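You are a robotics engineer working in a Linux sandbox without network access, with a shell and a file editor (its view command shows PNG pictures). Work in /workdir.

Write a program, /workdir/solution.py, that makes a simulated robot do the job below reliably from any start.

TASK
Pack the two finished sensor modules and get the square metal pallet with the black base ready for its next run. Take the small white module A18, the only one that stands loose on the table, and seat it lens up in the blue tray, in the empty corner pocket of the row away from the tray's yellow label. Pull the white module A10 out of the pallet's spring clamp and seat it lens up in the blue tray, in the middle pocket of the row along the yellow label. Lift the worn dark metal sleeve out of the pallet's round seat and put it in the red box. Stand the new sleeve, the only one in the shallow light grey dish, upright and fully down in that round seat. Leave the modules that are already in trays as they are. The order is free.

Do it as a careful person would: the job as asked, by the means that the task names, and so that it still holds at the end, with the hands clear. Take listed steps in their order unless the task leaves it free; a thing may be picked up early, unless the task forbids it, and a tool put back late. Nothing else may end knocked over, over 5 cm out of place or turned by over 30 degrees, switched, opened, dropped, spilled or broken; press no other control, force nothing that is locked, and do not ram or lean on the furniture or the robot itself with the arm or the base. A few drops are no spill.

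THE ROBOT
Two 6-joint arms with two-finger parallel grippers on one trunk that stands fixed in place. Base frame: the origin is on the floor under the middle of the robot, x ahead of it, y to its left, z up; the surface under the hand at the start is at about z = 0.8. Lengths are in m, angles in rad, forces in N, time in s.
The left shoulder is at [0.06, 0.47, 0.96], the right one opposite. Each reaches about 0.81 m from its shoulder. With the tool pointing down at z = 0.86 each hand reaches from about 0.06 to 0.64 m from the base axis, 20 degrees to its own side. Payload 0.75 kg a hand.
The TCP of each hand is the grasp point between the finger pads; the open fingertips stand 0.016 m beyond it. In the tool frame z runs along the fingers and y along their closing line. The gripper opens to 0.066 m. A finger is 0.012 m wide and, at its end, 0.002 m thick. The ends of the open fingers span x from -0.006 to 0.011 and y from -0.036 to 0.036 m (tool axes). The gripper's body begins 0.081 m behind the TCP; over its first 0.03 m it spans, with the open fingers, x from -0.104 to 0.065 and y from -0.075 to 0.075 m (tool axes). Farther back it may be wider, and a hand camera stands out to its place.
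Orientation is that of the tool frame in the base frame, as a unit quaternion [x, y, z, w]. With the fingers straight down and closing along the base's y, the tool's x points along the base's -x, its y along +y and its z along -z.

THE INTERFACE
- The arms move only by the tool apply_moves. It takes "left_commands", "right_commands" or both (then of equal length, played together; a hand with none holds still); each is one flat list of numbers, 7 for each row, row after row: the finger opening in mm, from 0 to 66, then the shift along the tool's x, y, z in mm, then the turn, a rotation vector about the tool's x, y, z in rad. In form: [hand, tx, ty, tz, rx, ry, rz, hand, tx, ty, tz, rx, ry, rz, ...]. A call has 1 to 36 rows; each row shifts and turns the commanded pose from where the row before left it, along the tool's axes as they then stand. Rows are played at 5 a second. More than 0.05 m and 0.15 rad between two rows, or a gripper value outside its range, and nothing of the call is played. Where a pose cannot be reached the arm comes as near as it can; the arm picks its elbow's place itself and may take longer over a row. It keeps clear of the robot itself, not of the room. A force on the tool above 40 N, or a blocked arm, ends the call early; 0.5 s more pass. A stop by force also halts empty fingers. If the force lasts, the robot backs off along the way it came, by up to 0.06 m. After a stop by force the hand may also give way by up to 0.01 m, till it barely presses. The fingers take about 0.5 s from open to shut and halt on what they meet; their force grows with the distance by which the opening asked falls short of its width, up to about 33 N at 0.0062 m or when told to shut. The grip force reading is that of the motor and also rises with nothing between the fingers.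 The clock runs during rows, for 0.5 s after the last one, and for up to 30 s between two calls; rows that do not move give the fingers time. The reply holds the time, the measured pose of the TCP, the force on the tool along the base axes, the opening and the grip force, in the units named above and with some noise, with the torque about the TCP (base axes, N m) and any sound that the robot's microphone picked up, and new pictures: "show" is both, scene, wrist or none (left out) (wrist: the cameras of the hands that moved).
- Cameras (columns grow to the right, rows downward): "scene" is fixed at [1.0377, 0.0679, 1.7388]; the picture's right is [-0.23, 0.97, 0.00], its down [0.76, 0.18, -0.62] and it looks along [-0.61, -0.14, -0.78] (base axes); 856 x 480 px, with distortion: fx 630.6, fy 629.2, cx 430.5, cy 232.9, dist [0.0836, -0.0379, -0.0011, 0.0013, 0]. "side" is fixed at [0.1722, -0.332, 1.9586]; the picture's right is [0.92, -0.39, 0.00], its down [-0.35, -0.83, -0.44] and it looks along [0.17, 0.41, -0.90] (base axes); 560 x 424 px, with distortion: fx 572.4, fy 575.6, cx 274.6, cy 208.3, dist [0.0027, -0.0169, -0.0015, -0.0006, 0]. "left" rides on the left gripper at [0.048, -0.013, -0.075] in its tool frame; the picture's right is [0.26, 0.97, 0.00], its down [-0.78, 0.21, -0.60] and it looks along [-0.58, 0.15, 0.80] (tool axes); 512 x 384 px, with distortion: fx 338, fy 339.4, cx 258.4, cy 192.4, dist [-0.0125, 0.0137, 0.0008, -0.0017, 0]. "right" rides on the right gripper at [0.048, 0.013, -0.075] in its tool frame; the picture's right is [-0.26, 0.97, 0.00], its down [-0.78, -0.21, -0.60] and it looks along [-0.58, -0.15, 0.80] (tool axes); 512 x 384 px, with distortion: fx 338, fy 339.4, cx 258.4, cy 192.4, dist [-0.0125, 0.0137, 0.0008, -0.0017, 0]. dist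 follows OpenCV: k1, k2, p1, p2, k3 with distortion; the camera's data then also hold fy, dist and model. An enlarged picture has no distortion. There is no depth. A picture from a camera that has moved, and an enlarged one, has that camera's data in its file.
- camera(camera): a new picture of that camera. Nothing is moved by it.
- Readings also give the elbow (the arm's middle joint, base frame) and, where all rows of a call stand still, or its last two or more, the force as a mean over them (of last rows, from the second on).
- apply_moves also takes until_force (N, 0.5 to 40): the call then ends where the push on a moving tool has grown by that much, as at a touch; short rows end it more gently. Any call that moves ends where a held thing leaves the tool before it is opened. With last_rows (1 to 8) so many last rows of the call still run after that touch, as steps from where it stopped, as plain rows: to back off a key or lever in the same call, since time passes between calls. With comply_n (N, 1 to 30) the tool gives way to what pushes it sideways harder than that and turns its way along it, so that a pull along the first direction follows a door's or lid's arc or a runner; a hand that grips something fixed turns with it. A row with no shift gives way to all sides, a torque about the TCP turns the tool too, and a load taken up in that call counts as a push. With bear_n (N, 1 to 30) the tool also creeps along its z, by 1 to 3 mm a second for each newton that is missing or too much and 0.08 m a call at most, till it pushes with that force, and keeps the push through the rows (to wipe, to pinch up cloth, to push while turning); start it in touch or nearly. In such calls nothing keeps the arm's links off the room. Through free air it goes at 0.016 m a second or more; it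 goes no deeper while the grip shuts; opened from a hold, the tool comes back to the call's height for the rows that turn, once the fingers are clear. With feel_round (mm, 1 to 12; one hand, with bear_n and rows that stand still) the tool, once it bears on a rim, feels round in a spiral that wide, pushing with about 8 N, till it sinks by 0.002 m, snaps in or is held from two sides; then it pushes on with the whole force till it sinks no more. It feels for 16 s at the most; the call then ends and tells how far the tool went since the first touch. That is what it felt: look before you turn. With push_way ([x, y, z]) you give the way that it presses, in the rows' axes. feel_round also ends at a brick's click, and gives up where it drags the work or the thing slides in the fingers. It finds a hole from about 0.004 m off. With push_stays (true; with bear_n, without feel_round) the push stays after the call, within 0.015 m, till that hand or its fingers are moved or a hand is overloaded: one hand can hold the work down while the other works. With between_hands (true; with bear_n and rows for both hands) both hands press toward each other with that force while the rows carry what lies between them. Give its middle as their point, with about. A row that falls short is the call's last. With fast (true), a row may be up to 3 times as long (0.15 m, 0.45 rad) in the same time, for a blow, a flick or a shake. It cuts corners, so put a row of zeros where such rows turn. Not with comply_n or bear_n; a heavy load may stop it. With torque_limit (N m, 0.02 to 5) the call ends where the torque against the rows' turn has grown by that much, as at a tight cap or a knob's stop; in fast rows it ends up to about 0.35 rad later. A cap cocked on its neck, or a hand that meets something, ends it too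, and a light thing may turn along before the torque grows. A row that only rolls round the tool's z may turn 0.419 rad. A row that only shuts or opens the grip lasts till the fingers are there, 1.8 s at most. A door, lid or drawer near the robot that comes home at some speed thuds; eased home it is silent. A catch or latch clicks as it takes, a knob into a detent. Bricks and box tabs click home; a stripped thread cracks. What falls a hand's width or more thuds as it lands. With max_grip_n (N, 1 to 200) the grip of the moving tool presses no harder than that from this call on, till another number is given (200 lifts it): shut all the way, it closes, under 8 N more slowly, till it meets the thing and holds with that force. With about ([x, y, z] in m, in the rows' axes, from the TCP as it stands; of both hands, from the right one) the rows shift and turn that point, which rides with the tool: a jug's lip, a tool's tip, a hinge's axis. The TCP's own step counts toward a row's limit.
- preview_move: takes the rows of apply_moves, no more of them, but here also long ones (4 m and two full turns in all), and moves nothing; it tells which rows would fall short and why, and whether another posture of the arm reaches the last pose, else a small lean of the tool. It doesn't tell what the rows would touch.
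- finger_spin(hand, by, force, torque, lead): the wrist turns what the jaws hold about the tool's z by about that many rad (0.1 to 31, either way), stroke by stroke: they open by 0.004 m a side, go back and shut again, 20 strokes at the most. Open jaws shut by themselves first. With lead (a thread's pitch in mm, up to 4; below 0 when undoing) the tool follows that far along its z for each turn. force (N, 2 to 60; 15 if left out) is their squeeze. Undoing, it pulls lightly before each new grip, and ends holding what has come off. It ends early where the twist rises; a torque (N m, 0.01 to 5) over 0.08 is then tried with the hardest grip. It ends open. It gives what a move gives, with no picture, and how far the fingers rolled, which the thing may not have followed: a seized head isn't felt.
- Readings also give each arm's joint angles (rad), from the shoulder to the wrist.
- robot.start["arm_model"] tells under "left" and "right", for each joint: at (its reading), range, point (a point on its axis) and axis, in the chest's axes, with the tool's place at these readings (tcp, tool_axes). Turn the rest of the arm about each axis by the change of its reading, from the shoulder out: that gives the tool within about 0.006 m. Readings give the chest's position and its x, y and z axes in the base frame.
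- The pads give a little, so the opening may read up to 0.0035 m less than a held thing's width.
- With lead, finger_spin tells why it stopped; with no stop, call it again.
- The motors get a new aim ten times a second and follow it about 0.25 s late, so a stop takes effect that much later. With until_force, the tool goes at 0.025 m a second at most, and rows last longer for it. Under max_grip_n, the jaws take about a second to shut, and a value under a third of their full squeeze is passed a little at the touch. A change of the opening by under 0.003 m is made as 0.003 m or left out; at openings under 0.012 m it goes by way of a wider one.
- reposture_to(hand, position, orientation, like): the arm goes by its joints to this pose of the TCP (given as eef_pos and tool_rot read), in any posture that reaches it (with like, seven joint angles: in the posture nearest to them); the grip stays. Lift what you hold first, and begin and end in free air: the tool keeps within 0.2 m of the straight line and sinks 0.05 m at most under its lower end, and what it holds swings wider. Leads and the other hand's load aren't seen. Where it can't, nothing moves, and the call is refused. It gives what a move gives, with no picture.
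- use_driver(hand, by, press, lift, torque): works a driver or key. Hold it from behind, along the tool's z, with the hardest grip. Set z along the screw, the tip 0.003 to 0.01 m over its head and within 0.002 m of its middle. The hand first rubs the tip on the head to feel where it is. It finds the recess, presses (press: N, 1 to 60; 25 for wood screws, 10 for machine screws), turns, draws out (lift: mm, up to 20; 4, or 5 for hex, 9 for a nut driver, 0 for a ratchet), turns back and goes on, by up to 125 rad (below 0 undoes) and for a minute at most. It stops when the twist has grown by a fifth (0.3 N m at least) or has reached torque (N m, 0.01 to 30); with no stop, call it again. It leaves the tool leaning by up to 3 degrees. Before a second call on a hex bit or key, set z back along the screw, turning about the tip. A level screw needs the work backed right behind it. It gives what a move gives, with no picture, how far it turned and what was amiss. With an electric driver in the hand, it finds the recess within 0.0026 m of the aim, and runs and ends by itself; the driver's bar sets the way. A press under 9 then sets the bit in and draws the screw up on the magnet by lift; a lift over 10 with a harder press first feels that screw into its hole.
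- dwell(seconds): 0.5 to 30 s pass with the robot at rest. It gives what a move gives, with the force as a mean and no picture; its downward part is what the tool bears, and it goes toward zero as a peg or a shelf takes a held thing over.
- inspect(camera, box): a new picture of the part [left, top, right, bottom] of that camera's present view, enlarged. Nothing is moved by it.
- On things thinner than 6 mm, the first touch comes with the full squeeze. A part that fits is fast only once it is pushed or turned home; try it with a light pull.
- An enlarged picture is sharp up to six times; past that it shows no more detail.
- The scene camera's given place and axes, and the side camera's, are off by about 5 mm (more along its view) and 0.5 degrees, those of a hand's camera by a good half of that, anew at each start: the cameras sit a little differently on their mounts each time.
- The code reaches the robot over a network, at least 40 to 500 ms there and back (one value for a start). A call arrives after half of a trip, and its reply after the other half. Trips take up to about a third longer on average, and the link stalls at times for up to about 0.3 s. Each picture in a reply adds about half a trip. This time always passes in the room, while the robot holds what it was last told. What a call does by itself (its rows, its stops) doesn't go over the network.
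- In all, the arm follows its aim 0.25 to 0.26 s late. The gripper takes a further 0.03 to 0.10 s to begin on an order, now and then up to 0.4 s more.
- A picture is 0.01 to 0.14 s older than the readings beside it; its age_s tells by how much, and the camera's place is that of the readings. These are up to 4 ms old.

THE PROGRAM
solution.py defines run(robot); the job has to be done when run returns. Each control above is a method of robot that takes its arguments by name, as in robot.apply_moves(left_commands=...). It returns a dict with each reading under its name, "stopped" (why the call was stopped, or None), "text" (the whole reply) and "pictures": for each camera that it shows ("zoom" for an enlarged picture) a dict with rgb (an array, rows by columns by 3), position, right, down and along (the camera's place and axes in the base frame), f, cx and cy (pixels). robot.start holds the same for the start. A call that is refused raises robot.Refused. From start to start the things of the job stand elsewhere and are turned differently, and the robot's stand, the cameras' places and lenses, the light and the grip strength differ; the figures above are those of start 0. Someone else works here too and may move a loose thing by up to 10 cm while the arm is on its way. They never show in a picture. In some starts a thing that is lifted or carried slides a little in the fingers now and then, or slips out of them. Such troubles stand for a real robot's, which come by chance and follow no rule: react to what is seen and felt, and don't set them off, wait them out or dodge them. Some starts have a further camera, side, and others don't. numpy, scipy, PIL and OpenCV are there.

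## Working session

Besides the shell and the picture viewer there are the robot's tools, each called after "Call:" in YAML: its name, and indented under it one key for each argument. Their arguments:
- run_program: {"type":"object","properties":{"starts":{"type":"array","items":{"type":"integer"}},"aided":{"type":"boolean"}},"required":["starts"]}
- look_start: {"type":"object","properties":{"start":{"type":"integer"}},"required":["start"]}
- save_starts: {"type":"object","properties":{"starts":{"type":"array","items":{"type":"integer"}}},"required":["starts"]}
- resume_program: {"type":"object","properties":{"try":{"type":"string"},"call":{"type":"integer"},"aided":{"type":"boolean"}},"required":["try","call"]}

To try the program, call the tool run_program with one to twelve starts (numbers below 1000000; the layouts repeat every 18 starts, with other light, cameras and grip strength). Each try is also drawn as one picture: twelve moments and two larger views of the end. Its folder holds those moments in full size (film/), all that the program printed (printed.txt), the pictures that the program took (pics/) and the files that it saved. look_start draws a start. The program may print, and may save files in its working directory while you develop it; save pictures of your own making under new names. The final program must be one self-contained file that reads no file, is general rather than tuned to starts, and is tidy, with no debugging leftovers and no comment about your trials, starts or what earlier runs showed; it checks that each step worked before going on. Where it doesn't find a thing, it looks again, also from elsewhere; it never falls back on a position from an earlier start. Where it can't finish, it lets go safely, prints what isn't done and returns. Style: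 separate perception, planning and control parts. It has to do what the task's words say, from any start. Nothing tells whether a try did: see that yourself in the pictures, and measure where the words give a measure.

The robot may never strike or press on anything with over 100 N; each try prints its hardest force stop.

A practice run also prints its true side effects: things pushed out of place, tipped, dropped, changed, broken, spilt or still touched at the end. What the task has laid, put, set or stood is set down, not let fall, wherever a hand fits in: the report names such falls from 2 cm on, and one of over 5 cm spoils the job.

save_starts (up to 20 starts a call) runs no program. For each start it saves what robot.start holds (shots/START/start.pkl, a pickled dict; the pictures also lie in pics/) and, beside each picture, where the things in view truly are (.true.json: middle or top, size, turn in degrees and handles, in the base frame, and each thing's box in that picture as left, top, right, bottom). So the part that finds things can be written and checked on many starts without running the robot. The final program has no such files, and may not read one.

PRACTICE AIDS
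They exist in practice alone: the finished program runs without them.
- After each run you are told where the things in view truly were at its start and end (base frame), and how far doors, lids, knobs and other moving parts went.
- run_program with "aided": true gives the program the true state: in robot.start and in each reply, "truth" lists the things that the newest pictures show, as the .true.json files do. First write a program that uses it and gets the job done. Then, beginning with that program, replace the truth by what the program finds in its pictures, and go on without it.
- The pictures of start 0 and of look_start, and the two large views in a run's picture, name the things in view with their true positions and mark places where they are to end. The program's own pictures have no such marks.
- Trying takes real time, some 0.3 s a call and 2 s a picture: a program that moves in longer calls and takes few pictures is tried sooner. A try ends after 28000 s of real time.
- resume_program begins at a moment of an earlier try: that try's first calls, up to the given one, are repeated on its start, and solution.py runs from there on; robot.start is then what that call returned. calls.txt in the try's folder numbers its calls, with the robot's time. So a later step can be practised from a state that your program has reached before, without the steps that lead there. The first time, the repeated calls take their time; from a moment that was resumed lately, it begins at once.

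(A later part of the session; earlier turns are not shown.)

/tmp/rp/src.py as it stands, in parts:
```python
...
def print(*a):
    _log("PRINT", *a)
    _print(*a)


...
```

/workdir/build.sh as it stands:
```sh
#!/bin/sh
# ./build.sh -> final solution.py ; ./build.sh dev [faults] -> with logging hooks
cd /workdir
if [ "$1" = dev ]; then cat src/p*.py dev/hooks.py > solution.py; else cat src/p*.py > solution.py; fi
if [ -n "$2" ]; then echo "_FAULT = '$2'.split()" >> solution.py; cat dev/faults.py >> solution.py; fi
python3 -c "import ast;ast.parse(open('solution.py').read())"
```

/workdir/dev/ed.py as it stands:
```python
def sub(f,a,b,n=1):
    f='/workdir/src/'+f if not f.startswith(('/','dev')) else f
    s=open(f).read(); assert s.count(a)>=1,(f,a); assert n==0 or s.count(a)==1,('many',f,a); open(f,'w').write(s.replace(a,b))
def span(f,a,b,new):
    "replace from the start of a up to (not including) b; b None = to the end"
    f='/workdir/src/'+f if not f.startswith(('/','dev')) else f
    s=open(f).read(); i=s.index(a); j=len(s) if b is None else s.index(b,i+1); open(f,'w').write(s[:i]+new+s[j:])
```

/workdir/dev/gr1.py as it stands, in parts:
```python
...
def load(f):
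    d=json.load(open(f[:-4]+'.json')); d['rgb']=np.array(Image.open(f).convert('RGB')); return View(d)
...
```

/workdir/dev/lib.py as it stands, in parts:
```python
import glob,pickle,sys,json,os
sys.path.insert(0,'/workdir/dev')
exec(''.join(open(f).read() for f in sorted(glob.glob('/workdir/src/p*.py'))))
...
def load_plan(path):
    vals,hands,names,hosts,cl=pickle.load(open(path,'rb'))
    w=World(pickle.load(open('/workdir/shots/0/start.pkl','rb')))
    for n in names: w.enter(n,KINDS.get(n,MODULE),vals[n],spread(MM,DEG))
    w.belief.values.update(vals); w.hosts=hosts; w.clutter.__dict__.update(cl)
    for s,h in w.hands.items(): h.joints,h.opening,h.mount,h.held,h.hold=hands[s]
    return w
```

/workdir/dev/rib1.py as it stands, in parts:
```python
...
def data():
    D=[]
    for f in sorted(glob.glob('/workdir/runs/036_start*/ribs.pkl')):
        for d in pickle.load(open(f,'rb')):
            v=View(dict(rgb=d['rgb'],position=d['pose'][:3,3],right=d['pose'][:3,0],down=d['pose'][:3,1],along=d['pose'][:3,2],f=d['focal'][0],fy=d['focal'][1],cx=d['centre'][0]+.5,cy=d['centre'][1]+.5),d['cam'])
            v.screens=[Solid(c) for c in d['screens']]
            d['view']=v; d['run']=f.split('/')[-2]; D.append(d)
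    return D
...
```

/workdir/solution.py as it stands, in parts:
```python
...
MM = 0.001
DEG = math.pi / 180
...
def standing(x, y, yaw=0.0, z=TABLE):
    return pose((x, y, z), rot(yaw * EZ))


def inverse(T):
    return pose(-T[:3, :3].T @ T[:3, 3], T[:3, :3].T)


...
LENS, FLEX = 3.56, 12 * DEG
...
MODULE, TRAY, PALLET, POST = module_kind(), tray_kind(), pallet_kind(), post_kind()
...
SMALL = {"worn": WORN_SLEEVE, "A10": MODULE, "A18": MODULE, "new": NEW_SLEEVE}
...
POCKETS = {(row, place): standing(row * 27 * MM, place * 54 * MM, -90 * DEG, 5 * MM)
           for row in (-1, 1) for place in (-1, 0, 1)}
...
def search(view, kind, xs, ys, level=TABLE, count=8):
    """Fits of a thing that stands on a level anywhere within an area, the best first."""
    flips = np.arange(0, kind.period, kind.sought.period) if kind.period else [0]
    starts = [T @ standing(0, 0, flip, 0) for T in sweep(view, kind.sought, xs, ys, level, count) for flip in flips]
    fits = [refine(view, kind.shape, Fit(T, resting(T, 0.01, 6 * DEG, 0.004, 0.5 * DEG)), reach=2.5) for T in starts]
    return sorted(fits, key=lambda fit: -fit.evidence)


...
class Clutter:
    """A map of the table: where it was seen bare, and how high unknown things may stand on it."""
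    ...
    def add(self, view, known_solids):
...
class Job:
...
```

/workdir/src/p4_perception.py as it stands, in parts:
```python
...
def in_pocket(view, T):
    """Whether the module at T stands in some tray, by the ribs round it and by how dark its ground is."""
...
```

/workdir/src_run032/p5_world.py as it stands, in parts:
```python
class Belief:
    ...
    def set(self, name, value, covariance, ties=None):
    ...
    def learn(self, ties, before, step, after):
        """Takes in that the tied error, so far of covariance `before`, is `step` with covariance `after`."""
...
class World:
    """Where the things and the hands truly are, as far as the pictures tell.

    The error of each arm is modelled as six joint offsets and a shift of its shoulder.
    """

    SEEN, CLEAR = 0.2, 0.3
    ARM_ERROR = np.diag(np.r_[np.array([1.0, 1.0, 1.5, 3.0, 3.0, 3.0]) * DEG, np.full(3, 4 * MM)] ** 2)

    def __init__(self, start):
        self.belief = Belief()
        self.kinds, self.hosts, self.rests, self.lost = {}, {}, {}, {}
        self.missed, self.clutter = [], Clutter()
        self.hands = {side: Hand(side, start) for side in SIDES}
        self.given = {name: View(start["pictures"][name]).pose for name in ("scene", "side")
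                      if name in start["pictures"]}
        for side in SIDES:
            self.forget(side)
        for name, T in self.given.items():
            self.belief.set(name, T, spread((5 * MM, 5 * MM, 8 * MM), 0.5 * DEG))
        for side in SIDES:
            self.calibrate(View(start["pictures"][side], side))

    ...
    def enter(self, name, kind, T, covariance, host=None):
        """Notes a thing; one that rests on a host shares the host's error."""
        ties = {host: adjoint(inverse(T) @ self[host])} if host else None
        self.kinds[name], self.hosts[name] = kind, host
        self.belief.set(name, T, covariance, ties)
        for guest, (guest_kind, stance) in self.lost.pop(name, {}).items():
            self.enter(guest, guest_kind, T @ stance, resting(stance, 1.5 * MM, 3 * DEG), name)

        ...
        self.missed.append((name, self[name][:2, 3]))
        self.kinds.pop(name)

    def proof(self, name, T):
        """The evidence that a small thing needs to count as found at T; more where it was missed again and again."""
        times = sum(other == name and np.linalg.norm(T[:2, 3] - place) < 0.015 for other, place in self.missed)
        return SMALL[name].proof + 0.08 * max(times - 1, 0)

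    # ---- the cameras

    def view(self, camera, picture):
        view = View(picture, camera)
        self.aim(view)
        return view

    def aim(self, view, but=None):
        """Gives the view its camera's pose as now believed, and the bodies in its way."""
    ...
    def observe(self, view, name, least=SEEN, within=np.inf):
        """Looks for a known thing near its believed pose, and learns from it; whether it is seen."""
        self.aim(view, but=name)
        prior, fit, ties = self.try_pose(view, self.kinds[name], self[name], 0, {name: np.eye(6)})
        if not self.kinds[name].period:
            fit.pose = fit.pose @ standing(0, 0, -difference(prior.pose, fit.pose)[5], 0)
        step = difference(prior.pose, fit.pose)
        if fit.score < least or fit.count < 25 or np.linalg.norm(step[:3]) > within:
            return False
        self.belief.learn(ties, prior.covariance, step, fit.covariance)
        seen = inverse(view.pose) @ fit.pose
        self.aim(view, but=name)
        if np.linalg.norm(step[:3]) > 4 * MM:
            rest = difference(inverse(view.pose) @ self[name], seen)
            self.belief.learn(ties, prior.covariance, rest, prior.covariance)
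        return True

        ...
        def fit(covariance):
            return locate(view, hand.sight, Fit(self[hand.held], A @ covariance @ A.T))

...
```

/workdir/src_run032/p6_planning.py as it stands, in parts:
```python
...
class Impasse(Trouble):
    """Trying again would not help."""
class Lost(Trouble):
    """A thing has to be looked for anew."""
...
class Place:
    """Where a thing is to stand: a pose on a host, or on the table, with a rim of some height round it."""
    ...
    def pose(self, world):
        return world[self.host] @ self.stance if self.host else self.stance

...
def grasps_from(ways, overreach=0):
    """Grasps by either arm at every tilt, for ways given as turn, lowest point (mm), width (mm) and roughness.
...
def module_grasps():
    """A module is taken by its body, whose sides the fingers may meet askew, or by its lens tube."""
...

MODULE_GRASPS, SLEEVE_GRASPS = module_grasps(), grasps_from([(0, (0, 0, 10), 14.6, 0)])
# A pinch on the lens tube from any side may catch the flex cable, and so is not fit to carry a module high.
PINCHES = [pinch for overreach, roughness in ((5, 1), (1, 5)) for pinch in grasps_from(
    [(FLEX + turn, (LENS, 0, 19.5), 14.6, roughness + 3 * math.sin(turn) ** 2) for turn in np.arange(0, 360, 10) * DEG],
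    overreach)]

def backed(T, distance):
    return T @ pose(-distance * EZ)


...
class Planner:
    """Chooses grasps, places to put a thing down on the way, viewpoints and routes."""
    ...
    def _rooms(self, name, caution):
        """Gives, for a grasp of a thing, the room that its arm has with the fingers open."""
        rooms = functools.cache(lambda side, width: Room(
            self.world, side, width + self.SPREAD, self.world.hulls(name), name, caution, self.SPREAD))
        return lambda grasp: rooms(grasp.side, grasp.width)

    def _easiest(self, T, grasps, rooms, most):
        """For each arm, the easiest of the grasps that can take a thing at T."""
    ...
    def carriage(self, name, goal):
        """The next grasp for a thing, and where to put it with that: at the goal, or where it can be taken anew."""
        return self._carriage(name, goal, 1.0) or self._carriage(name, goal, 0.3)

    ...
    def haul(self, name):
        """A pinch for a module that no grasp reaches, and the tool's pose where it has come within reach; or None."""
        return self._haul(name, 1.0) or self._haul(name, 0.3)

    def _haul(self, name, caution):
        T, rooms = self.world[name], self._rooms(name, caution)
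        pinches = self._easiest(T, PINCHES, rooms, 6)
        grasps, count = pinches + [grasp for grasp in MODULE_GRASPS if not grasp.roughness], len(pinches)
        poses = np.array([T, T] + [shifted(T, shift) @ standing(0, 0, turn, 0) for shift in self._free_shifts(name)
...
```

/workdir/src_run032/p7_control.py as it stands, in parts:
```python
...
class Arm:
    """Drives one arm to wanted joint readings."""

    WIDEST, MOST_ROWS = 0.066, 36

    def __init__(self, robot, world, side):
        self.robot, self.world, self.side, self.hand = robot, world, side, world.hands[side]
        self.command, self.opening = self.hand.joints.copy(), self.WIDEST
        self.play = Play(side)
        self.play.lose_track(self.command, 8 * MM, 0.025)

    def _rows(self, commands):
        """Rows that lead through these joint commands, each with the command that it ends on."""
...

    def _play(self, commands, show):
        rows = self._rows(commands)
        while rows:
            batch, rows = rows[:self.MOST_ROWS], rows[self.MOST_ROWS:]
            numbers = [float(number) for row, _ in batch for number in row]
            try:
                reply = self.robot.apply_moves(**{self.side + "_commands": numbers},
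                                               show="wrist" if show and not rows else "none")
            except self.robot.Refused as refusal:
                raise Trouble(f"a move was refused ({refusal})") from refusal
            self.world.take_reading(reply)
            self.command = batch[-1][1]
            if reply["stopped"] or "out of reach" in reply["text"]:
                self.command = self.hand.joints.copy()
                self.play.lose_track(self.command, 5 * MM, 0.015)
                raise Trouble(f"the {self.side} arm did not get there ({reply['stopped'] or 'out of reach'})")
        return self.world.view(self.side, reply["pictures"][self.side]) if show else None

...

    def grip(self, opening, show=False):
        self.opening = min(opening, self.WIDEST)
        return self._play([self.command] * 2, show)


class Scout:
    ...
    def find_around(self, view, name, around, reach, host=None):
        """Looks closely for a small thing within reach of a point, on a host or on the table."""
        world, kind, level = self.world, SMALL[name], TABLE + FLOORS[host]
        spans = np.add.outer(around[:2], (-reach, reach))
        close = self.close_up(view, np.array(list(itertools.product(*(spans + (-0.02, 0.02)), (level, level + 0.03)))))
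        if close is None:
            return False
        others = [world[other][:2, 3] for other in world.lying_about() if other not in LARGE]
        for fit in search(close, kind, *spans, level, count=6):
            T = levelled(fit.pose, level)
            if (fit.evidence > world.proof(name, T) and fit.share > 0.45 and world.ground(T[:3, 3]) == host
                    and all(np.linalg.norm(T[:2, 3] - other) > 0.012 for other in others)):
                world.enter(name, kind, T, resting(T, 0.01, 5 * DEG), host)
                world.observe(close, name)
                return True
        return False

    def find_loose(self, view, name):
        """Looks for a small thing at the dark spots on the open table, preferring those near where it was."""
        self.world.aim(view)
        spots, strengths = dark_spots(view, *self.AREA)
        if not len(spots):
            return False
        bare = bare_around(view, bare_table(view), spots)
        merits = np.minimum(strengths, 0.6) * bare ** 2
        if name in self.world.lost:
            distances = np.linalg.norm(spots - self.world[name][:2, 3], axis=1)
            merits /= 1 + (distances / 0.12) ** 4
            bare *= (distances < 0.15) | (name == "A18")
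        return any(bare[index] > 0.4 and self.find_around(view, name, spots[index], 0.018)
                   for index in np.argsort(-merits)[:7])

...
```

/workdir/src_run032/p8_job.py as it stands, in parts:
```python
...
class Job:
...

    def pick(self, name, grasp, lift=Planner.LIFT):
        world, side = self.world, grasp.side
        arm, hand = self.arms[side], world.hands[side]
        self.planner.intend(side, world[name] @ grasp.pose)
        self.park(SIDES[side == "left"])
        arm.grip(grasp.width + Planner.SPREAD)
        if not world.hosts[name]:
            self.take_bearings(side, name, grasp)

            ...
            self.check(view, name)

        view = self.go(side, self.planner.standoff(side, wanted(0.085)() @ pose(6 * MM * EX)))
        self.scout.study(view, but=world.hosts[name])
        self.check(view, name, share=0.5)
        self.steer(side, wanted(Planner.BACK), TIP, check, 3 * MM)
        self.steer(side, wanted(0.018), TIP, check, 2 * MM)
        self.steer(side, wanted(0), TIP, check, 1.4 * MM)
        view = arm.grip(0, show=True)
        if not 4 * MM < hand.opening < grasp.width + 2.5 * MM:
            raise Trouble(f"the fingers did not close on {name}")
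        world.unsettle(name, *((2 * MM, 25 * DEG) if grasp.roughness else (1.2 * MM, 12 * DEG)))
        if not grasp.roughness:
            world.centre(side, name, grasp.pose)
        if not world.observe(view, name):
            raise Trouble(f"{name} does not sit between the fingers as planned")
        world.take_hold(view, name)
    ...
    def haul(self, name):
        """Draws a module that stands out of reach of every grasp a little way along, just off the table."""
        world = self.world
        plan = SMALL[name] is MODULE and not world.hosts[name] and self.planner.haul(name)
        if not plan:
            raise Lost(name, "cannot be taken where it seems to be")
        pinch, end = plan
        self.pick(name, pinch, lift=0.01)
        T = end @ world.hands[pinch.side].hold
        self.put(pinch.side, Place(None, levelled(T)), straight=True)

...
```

```bash
cd /workdir && python3 - <<'EOF'
import sys
sys.path.insert(0,'/workdir/dev')
from ed import *

# --- never take a module from a tray for a loose one
sub('p7_control.py','''                    and all(np.linalg.norm(T[:2, 3] - other) > 0.012 for other in others)):
                world.enter(''','''                    and all(np.linalg.norm(T[:2, 3] - other) > 0.012 for other in others)):
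                if kind is MODULE and not host and in_pocket(close, fit.pose):
                    return False
                world.enter(''')
sub('p7_control.py','''        """Looks for a small thing at the dark spots on the open table, preferring those near where it was."""
''','''        """Looks for a small thing at the dark spots on the open table; near where it was, if that is certain."""
''')
sub('p7_control.py','''            bare *= (distances < 0.15) | (name == "A18")
''','''            bare *= (distances < 0.15) | (name == "A18" and name not in self.world.certain)
''')
sub('p5_world.py','''    SEEN, CLEAR = 0.2, 0.3
''','''    SEEN, CLEAR, CERTAIN = 0.2, 0.3, 0.45
''')
sub('p5_world.py','''        self.missed, self.clutter = [], Clutter()
''','''        self.missed, self.certain, self.clutter = [], set(), Clutter()
''')
sub('p5_world.py','''        self.belief.learn(ties, prior.covariance, step, fit.covariance)
        seen =''','''        if fit.evidence > self.CERTAIN:
            self.certain.add(name)
        self.belief.learn(ties, prior.covariance, step, fit.covariance)
        seen =''')
span('p5_world.py','    def proof(self, name, T):','    # ---- the cameras','''    def times_missed(self, name, T):
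        return sum(other == name and np.linalg.norm(T[:2, 3] - place) < 0.015 for other, place in self.missed)

    def proof(self, name, T):
        """The evidence that a small thing needs to count as found at T; more where it was missed again and again."""
        return SMALL[name].proof + 0.08 * np.clip(self.times_missed(name, T) - 1, 0, 2)

''')
sub('p8_job.py','''        if not plan:
            raise Lost(name, "cannot be taken where it seems to be")
        pinch, end = plan
        self.pick(name, pinch, lift=0.01)
''','''        if not plan and world.times_missed(name, world[name]) > 2:
            raise Impasse(f"{name} stands where neither hand can take it")
        if not plan:
            raise Lost(name, "cannot be taken where it seems to be")
        pinch, end = plan
        self.pick(name, pinch, lift=0.01, force=Arm.GENTLE)
''')

# --- gentle pinch
sub('p8_job.py','def pick(self, name, grasp, lift=Planner.LIFT):','def pick(self, name, grasp, lift=Planner.LIFT, force=Arm.FIRM):')
sub('p8_job.py','view = arm.grip(0, show=True)','view = arm.grip(0, force, show=True)')
sub('p7_control.py','''    WIDEST, MOST_ROWS = 0.066, 36
''','''    WIDEST, MOST_ROWS, GENTLE, FIRM = 0.066, 36, 6, 200
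''')
sub('p7_control.py','def _play(self, commands, show):','def _play(self, commands, show, **options):')
sub('p7_control.py','''self.robot.apply_moves(**{self.side + "_commands": numbers},
''','''self.robot.apply_moves(**{self.side + "_commands": numbers}, **options,
''')
sub('p7_control.py','''    def grip(self, opening, show=False):
        self.opening = min(opening, self.WIDEST)
        return self._play([self.command] * 2, show)
''','''    def grip(self, opening, force=FIRM, show=False):
        self.opening = min(opening, self.WIDEST)
        return self._play([self.command] * 2, show, max_grip_n=force)
''')
span('p6_planning.py','MODULE_GRASPS, SLEEVE_GRASPS =','def backed(','''def module_pinches(*overreaches):
    """A pinch on the lens tube from any side may catch the flex cable, and so is not fit to carry a module high."""
    return [pinch for rank, overreach in enumerate(overreaches) for pinch in grasps_from(
        [(FLEX + turn, (LENS, 0, 19.5), 14.6, 1 + 3 * rank + 3 * math.sin(turn) ** 2)
         for turn in np.arange(0, 360, 10) * DEG], overreach)]


MODULE_GRASPS, SLEEVE_GRASPS = module_grasps(), grasps_from([(0, (0, 0, 10), 14.6, 0)])
DEEP_PINCHES, SHALLOW_PINCHES = module_pinches(9, 5), module_pinches(1)


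''')
sub('p6_planning.py','''        return self._haul(name, 1.0) or self._haul(name, 0.3)

    def _haul(self, name, caution):
        T, rooms = self.world[name], self._rooms(name, caution)
        pinches = self._easiest(T, PINCHES, rooms, 6)
''','''        ways = itertools.product((DEEP_PINCHES, SHALLOW_PINCHES), (1.0, 0.3))
        return next(filter(None, (self._haul(name, pinches, caution) for pinches, caution in ways)), None)

    def _haul(self, name, pinches, caution):
        T, rooms = self.world[name], self._rooms(name, caution)
        pinches = self._easiest(T, pinches, rooms, 6)
''')
EOF
./build.sh && awk 'length>120' solution.py; cd dev && cat > sq3.py <<'EOF'
from lib import *
import time
from gr1 import load
w=load_plan('/workdir/runs/033_start216/plan061.pkl'); P=Planner(w)
goal=Place('tray',POCKETS[1,-1],4*MM,1.5*MM)
for x,y,yaw in ((.602,-.073,36),(.648,-.086,-19)):
    w.belief.values['A18']=standing(x,y,yaw*DEG)
    t=time.time(); r=P.carriage('A18',goal); print('carriage',r and (r[0].side,r[0].roughness,r[1].host),time.time()-t)
    t=time.time(); r=P.haul('A18'); print('haul',r and (r[0].side,r[0].roughness,r[0] in DEEP_PINCHES,math.degrees(math.asin(r[0].pose[2,0])),(r[1]@inverse(r[0].pose))[:3,3]),time.time()-t)
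v=load('/workdir/runs/032_start216/pics/225_zoom.png')
f=search(v,MODULE,(.651,.687),(-.29,-.254),count=6)[0]; print(f.evidence,in_pocket(v,f.pose))
from rib1 import data
import collections
print(collections.Counter((d['near'],bool(in_pocket(d['view'],d['T']))) for d in data() if d['ev']>0.25))
EOF
python3 sq3.py
```

```text
carriage None 0.9292829036712646
haul ('right', 3.2499999999999996, True, -55.0, array([ 0.508, -0.039,  0.8  ])) 1.9571869373321533
carriage None 0.7267146110534668
haul None 1.5845201015472412
0.537900984287262 True
Counter({(np.False_, True): 73, (np.True_, False): 37, (np.False_, False): 1})
```

```bash
cd /workdir && sed -n '100,116p' runs/032_start216/calls.txt | cut -c1-150; ls runs/032_start216/pics | grep -c side; cat > dev/resume18.py <<'EOF'


# ---------------------------------------------------------------- resume with only A18 left (dev only)
_run2 = run
Job.STEPS = {"A18": "module A18 in its pocket"}


def run(robot):
    start = dict(robot.dwell(seconds=0.5))
    start["pictures"] = {}
    for c in ("scene", "side", "left", "right"):
        try:
            start["pictures"][c] = robot.camera(camera=c)["pictures"][c]
        except robot.Refused:
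            pass
    class R:
        Refused = robot.Refused
        def __getattr__(s, n): return getattr(robot, n)
    r = R(); r.start = start
    _run2(r)
EOF
cat src/p*.py dev/hooks.py dev/resume18.py > solution.py
```

```text
100 348.2 s camera
101 348.7 s inspect
102 349.9 s inspect
103 350.8 s inspect
104 351.7 s camera
105 352.8 s inspect
106 354.4 s inspect
107 358.0 s camera
108 359.2 s inspect
109 363.4 s camera
110 364.6 s inspect
111 368.4 s camera
112 368.9 s inspect
113 369.8 s inspect
114 370.7 s inspect
115 371.6 s camera
116 372.4 s inspect
8
```

Call:
resume_program:
  try: "032_start216"
  call: 110
  aided: true

```text
start 216: the program ran to its end; ended at 440 s after 30 calls; force stops 0; side effects: none; picture: runs/037_start216/film.png
truly, at the start (base frame, m): sensor module middle [0.564, -0.031, 0.814], turned 37.0 degrees; blue module tray back right pocket top [0.448, -0.124, 0.805], turned -90.0 degrees; sensor module middle [0.381, 0.126, 0.872], turned -90.0 degrees; blue module tray front middle pocket top [0.394, -0.07, 0.805], turned -90.0 degrees; worn lens sleeve middle [0.432, 0.142, 0.858], turned -90.0 degrees; red reject box middle [0.408, 0.353, 0.817], turned -44.0 degrees; lens sleeve middle [0.606, 0.185, 0.815], turned -90.0 degrees; round pallet seat top [0.432, 0.142, 0.847], turned -90.0 degrees; nest jaw middle [0.391, 0.095, 0.852], slid to 0.0004 (shut 0.0, open 0.006); blue module tray middle [0.421, -0.07, 0.807], turned -90.0 degrees; workpiece pallet middle [0.411, 0.13, 0.835], turned -90.0 degrees; sensor module middle [0.448, -0.016, 0.819], turned -90.0 degrees; sensor module middle [0.608, -0.269, 0.819], turned -89.0 degrees; pressure knob middle [0.585, 0.37, 0.866], turned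 to 0.0 degrees (shut -90.0, open 45.0); sleeve dish middle [0.606, 0.185, 0.808], turned -86.0 degrees; sensor module middle [0.609, -0.323, 0.819], turned -89.0 degrees
truly, at the end (base frame, m): sensor module middle [0.65, -0.079, 0.814], turned -19.0 degrees; blue module tray back right pocket top [0.448, -0.123, 0.805], turned -90.0 degrees; sensor module middle [0.393, -0.069, 0.819], turned 90.0 degrees; blue module tray front middle pocket top [0.394, -0.069, 0.805], turned -90.0 degrees; worn lens sleeve middle [0.405, 0.351, 0.815], turned -73.0 degrees; red reject box middle [0.408, 0.353, 0.817], turned -44.0 degrees; lens sleeve middle [0.606, 0.185, 0.815], turned -90.0 degrees; round pallet seat top [0.432, 0.142, 0.847], turned -90.0 degrees; workpiece pallet middle [0.411, 0.13, 0.835], turned -90.0 degrees; trim dial middle [0.55, -0.468, 0.849], turned to 0.0 degrees (shut -90.0, open 90.0); nest jaw middle [0.391, 0.095, 0.852], slid to -0.0 (shut 0.0, open 0.006); pressure knob middle [0.585, 0.37, 0.866], turned to 0.0 degrees (shut -90.0, open 45.0); store button middle [0.542, -0.522, 0.843], slid to -0.0 (shut 0.0, open 0.003); air valve lever middle [0.585, 0.471, 0.865], turned to 0.0 degrees (shut 0.0, open 90.0); test button middle [0.542, -0.555, 0.843], slid to -0.0 (shut 0.0, open 0.003)
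truly, parts that move: nest jaw slides from 0 (shut) to 6 (open) mm: 0.4 at the start, -0 to 0.6 on the way, -0 at the end; pressure knob turns from -90 (shut) to 45 (open) degrees: 0 at the start, 0 to 0 on the way, 0 at the end; air valve lever turns from 0 (shut) to 90 (open) degrees: 0 at the start, 0 to 0 on the way, 0 at the end; trim dial turns from -90 (shut) to 90 (open) degrees: 0 at the start, 0 to 0 on the way, 0 at the end; store button slides from 0 (shut) to 3 (open) mm: -0 at the start, -0 to -0 on the way, -0 at the end; test button slides from 0 (shut) to 3 (open) mm: -0 at the start, -0 to -0 on the way, -0 at the end; alcohol dispenser dish slides from 0 (shut) to 5 (open) mm: -0 at the start, -0 to -0 on the way, -0 at the end
A18 cannot be taken where it seems to be
A18 cannot be taken where it seems to be
A18 cannot be taken where it seems to be
A18 stands where neither hand can take it
A18 stands where neither hand can take it
Not done: module A18 in its pocket
```

```bash
cd /workdir && sed -n '58,92p' runs/032_start216/calls.txt | cut -c1-110 | tr '\n' ';'; ls runs/032_start216/pics | sed -n '55,90p' | grep png | tr '\n' ' '
```

```text
58 191.7 s apply_moves;59 195.6 s apply_moves;60 199.5 s apply_moves;61 202.7 s apply_moves;62 205.8 s apply_moves;63 208.9 s apply_moves;64 213.1 s apply_moves;65 217.1 s apply_moves;66 220.2 s apply_moves;67 224.9 s apply_moves;68 226.9 s apply_moves;69 230.8 s apply_moves;70 239.4 s apply_moves;71 240.8 s apply_moves;72 246.8 s apply_moves;73 255.8 s apply_moves;74 257.1 s apply_moves;75 261.1 s apply_moves;76 265.1 s apply_moves;77 273.4 s apply_moves;78 276.4 s apply_moves;79 276.7 s camera;80 277.8 s inspect;81 279.4 s inspect;82 281.1 s inspect;83 286.5 s apply_moves;84 292.5 s apply_moves;85 300.4 s apply_moves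;86 303.8 s apply_moves;87 307.4 s apply_moves;88 310.7 s apply_moves;89 313.5 s apply_moves;90 316.2 s apply_moves;91 319.9 s apply_moves;92 321.8 s apply_moves;038_left.png 039_left.png 041_left.png 042_left.png 044_left.png 045_left.png 047_left.png 050_left.png 052_left.png 053_left.png 055_left.png 056_left.png 057_left.png 059_left.png 061_left.png 062_left.png 063_left.png 065_left.png 
```

Call:
resume_program:
  try: "032_start216"
  call: 82
  aided: true

```text
start 216: the program ran to its end; ended at 488 s after 61 calls; force stops 0; side effects: none; picture: runs/038_start216/film.png
truly, at the start (base frame, m): sensor module middle [0.564, -0.031, 0.814], turned 37.0 degrees; blue module tray back right pocket top [0.448, -0.124, 0.805], turned -90.0 degrees; sensor module middle [0.381, 0.126, 0.872], turned -90.0 degrees; blue module tray front middle pocket top [0.394, -0.07, 0.805], turned -90.0 degrees; worn lens sleeve middle [0.432, 0.142, 0.858], turned -90.0 degrees; red reject box middle [0.408, 0.353, 0.817], turned -44.0 degrees; lens sleeve middle [0.606, 0.185, 0.815], turned -90.0 degrees; round pallet seat top [0.432, 0.142, 0.847], turned -90.0 degrees; nest jaw middle [0.391, 0.095, 0.852], slid to 0.0004 (shut 0.0, open 0.006); blue module tray middle [0.421, -0.07, 0.807], turned -90.0 degrees; workpiece pallet middle [0.411, 0.13, 0.835], turned -90.0 degrees; sensor module middle [0.448, -0.016, 0.819], turned -90.0 degrees; sensor module middle [0.608, -0.269, 0.819], turned -89.0 degrees; pressure knob middle [0.585, 0.37, 0.866], turned to 0.0 degrees (shut -90.0, open 45.0); sleeve dish middle [0.606, 0.185, 0.808], turned -86.0 degrees; sensor module middle [0.609, -0.323, 0.819], turned -89.0 degrees
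truly, at the end (base frame, m): sensor module middle [0.447, -0.124, 0.819], turned -89.0 degrees; blue module tray back right pocket top [0.448, -0.124, 0.805], turned -90.0 degrees; sensor module middle [0.393, -0.069, 0.819], turned 90.0 degrees; blue module tray front middle pocket top [0.394, -0.069, 0.805], turned -90.0 degrees; worn lens sleeve middle [0.405, 0.351, 0.815], turned -73.0 degrees; red reject box middle [0.408, 0.353, 0.817], turned -44.0 degrees; lens sleeve middle [0.606, 0.185, 0.815], turned -90.0 degrees; round pallet seat top [0.432, 0.142, 0.847], turned -90.0 degrees; workpiece pallet middle [0.411, 0.13, 0.835], turned -90.0 degrees; trim dial middle [0.55, -0.468, 0.849], turned to 0.0 degrees (shut -90.0, open 90.0); nest jaw middle [0.391, 0.095, 0.852], slid to -0.0 (shut 0.0, open 0.006); pressure knob middle [0.585, 0.37, 0.866], turned to 0.0 degrees (shut -90.0, open 45.0); store button middle [0.542, -0.522, 0.843], slid to -0.0 (shut 0.0, open 0.003); air valve lever middle [0.585, 0.471, 0.865], turned to 0.0 degrees (shut 0.0, open 90.0); test button middle [0.542, -0.555, 0.843], slid to -0.0 (shut 0.0, open 0.003)
truly, parts that move: nest jaw slides from 0 (shut) to 6 (open) mm: 0.4 at the start, -0 to 0.6 on the way, -0 at the end; pressure knob turns from -90 (shut) to 45 (open) degrees: 0 at the start, 0 to 0 on the way, 0 at the end; air valve lever turns from 0 (shut) to 90 (open) degrees: 0 at the start, 0 to 0 on the way, 0 at the end; trim dial turns from -90 (shut) to 90 (open) degrees: 0 at the start, 0 to 0 on the way, 0 at the end; store button slides from 0 (shut) to 3 (open) mm: -0 at the start, -0 to -0 on the way, -0 at the end; test button slides from 0 (shut) to 3 (open) mm: -0 at the start, -0 to -0 on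 the way, -0 at the end; alcohol dispenser dish slides from 0 (shut) to 5 (open) mm: -0 at the start, -0 to -0 on the way, -0 at the end
```

```bash
cd /workdir && grep -E "PLAN|TRUTH|PUT|PRINT|HOLD|TEXT" runs/038_start216/log.txt | cut -c1-170; ./build.sh; grep -c "_log" solution.py; cp solution.py final_run039.py; rm -rf src_run039; cp -r src src_run039; python3 -m pyflakes solution.py 2>&1 | head
```

```text
[14] PLAN A18 none
[14] PLAN haul right r 3.2 tilt -50 [-55.2  83.4  -0.1  -0.   -0.    0. ]
[22] HOLD A18 n 165 mid [17.5 -0.2 17.1] axis [-44.2  -0.2 -36.5]
[32] PUT A18 [ 2.7  1.7 -0.  -0.  -0.  -1.4] true [67 95  9] tilt 0 play [  0.  -10.6  -5.3   0.1  -3.6   0.2   1.7  19.7   6.3   1.2   1.9   1.5 -42.2  21.7] err [ 0.   
[32] PLAN A18 right w 25 tilt -20 r 1.5 to tray [ 441.  -124.9  804.2] yaw -90
[39] HOLD A18 n 202 mid [-0.1  0.  13.8] axis [-19.5  -0.1 -53.9]
[40] PLAN A18 right w 21 tilt -20 r 0.0 to tray [ 441.  -124.4  804.2] yaw -90
[52] PUT A18 [ 0.7 -0.5 -0.   0.3  0.1  0.2] true [-1  0 14] tilt 0 play [  0.4 -12.7  -0.    0.8  -1.4  -0.6   2.1  19.9   6.3   1.7   2.6   1.3 -42.8  22.8] err [ 0.2  
0
python3.13: No module named pyflakes
```

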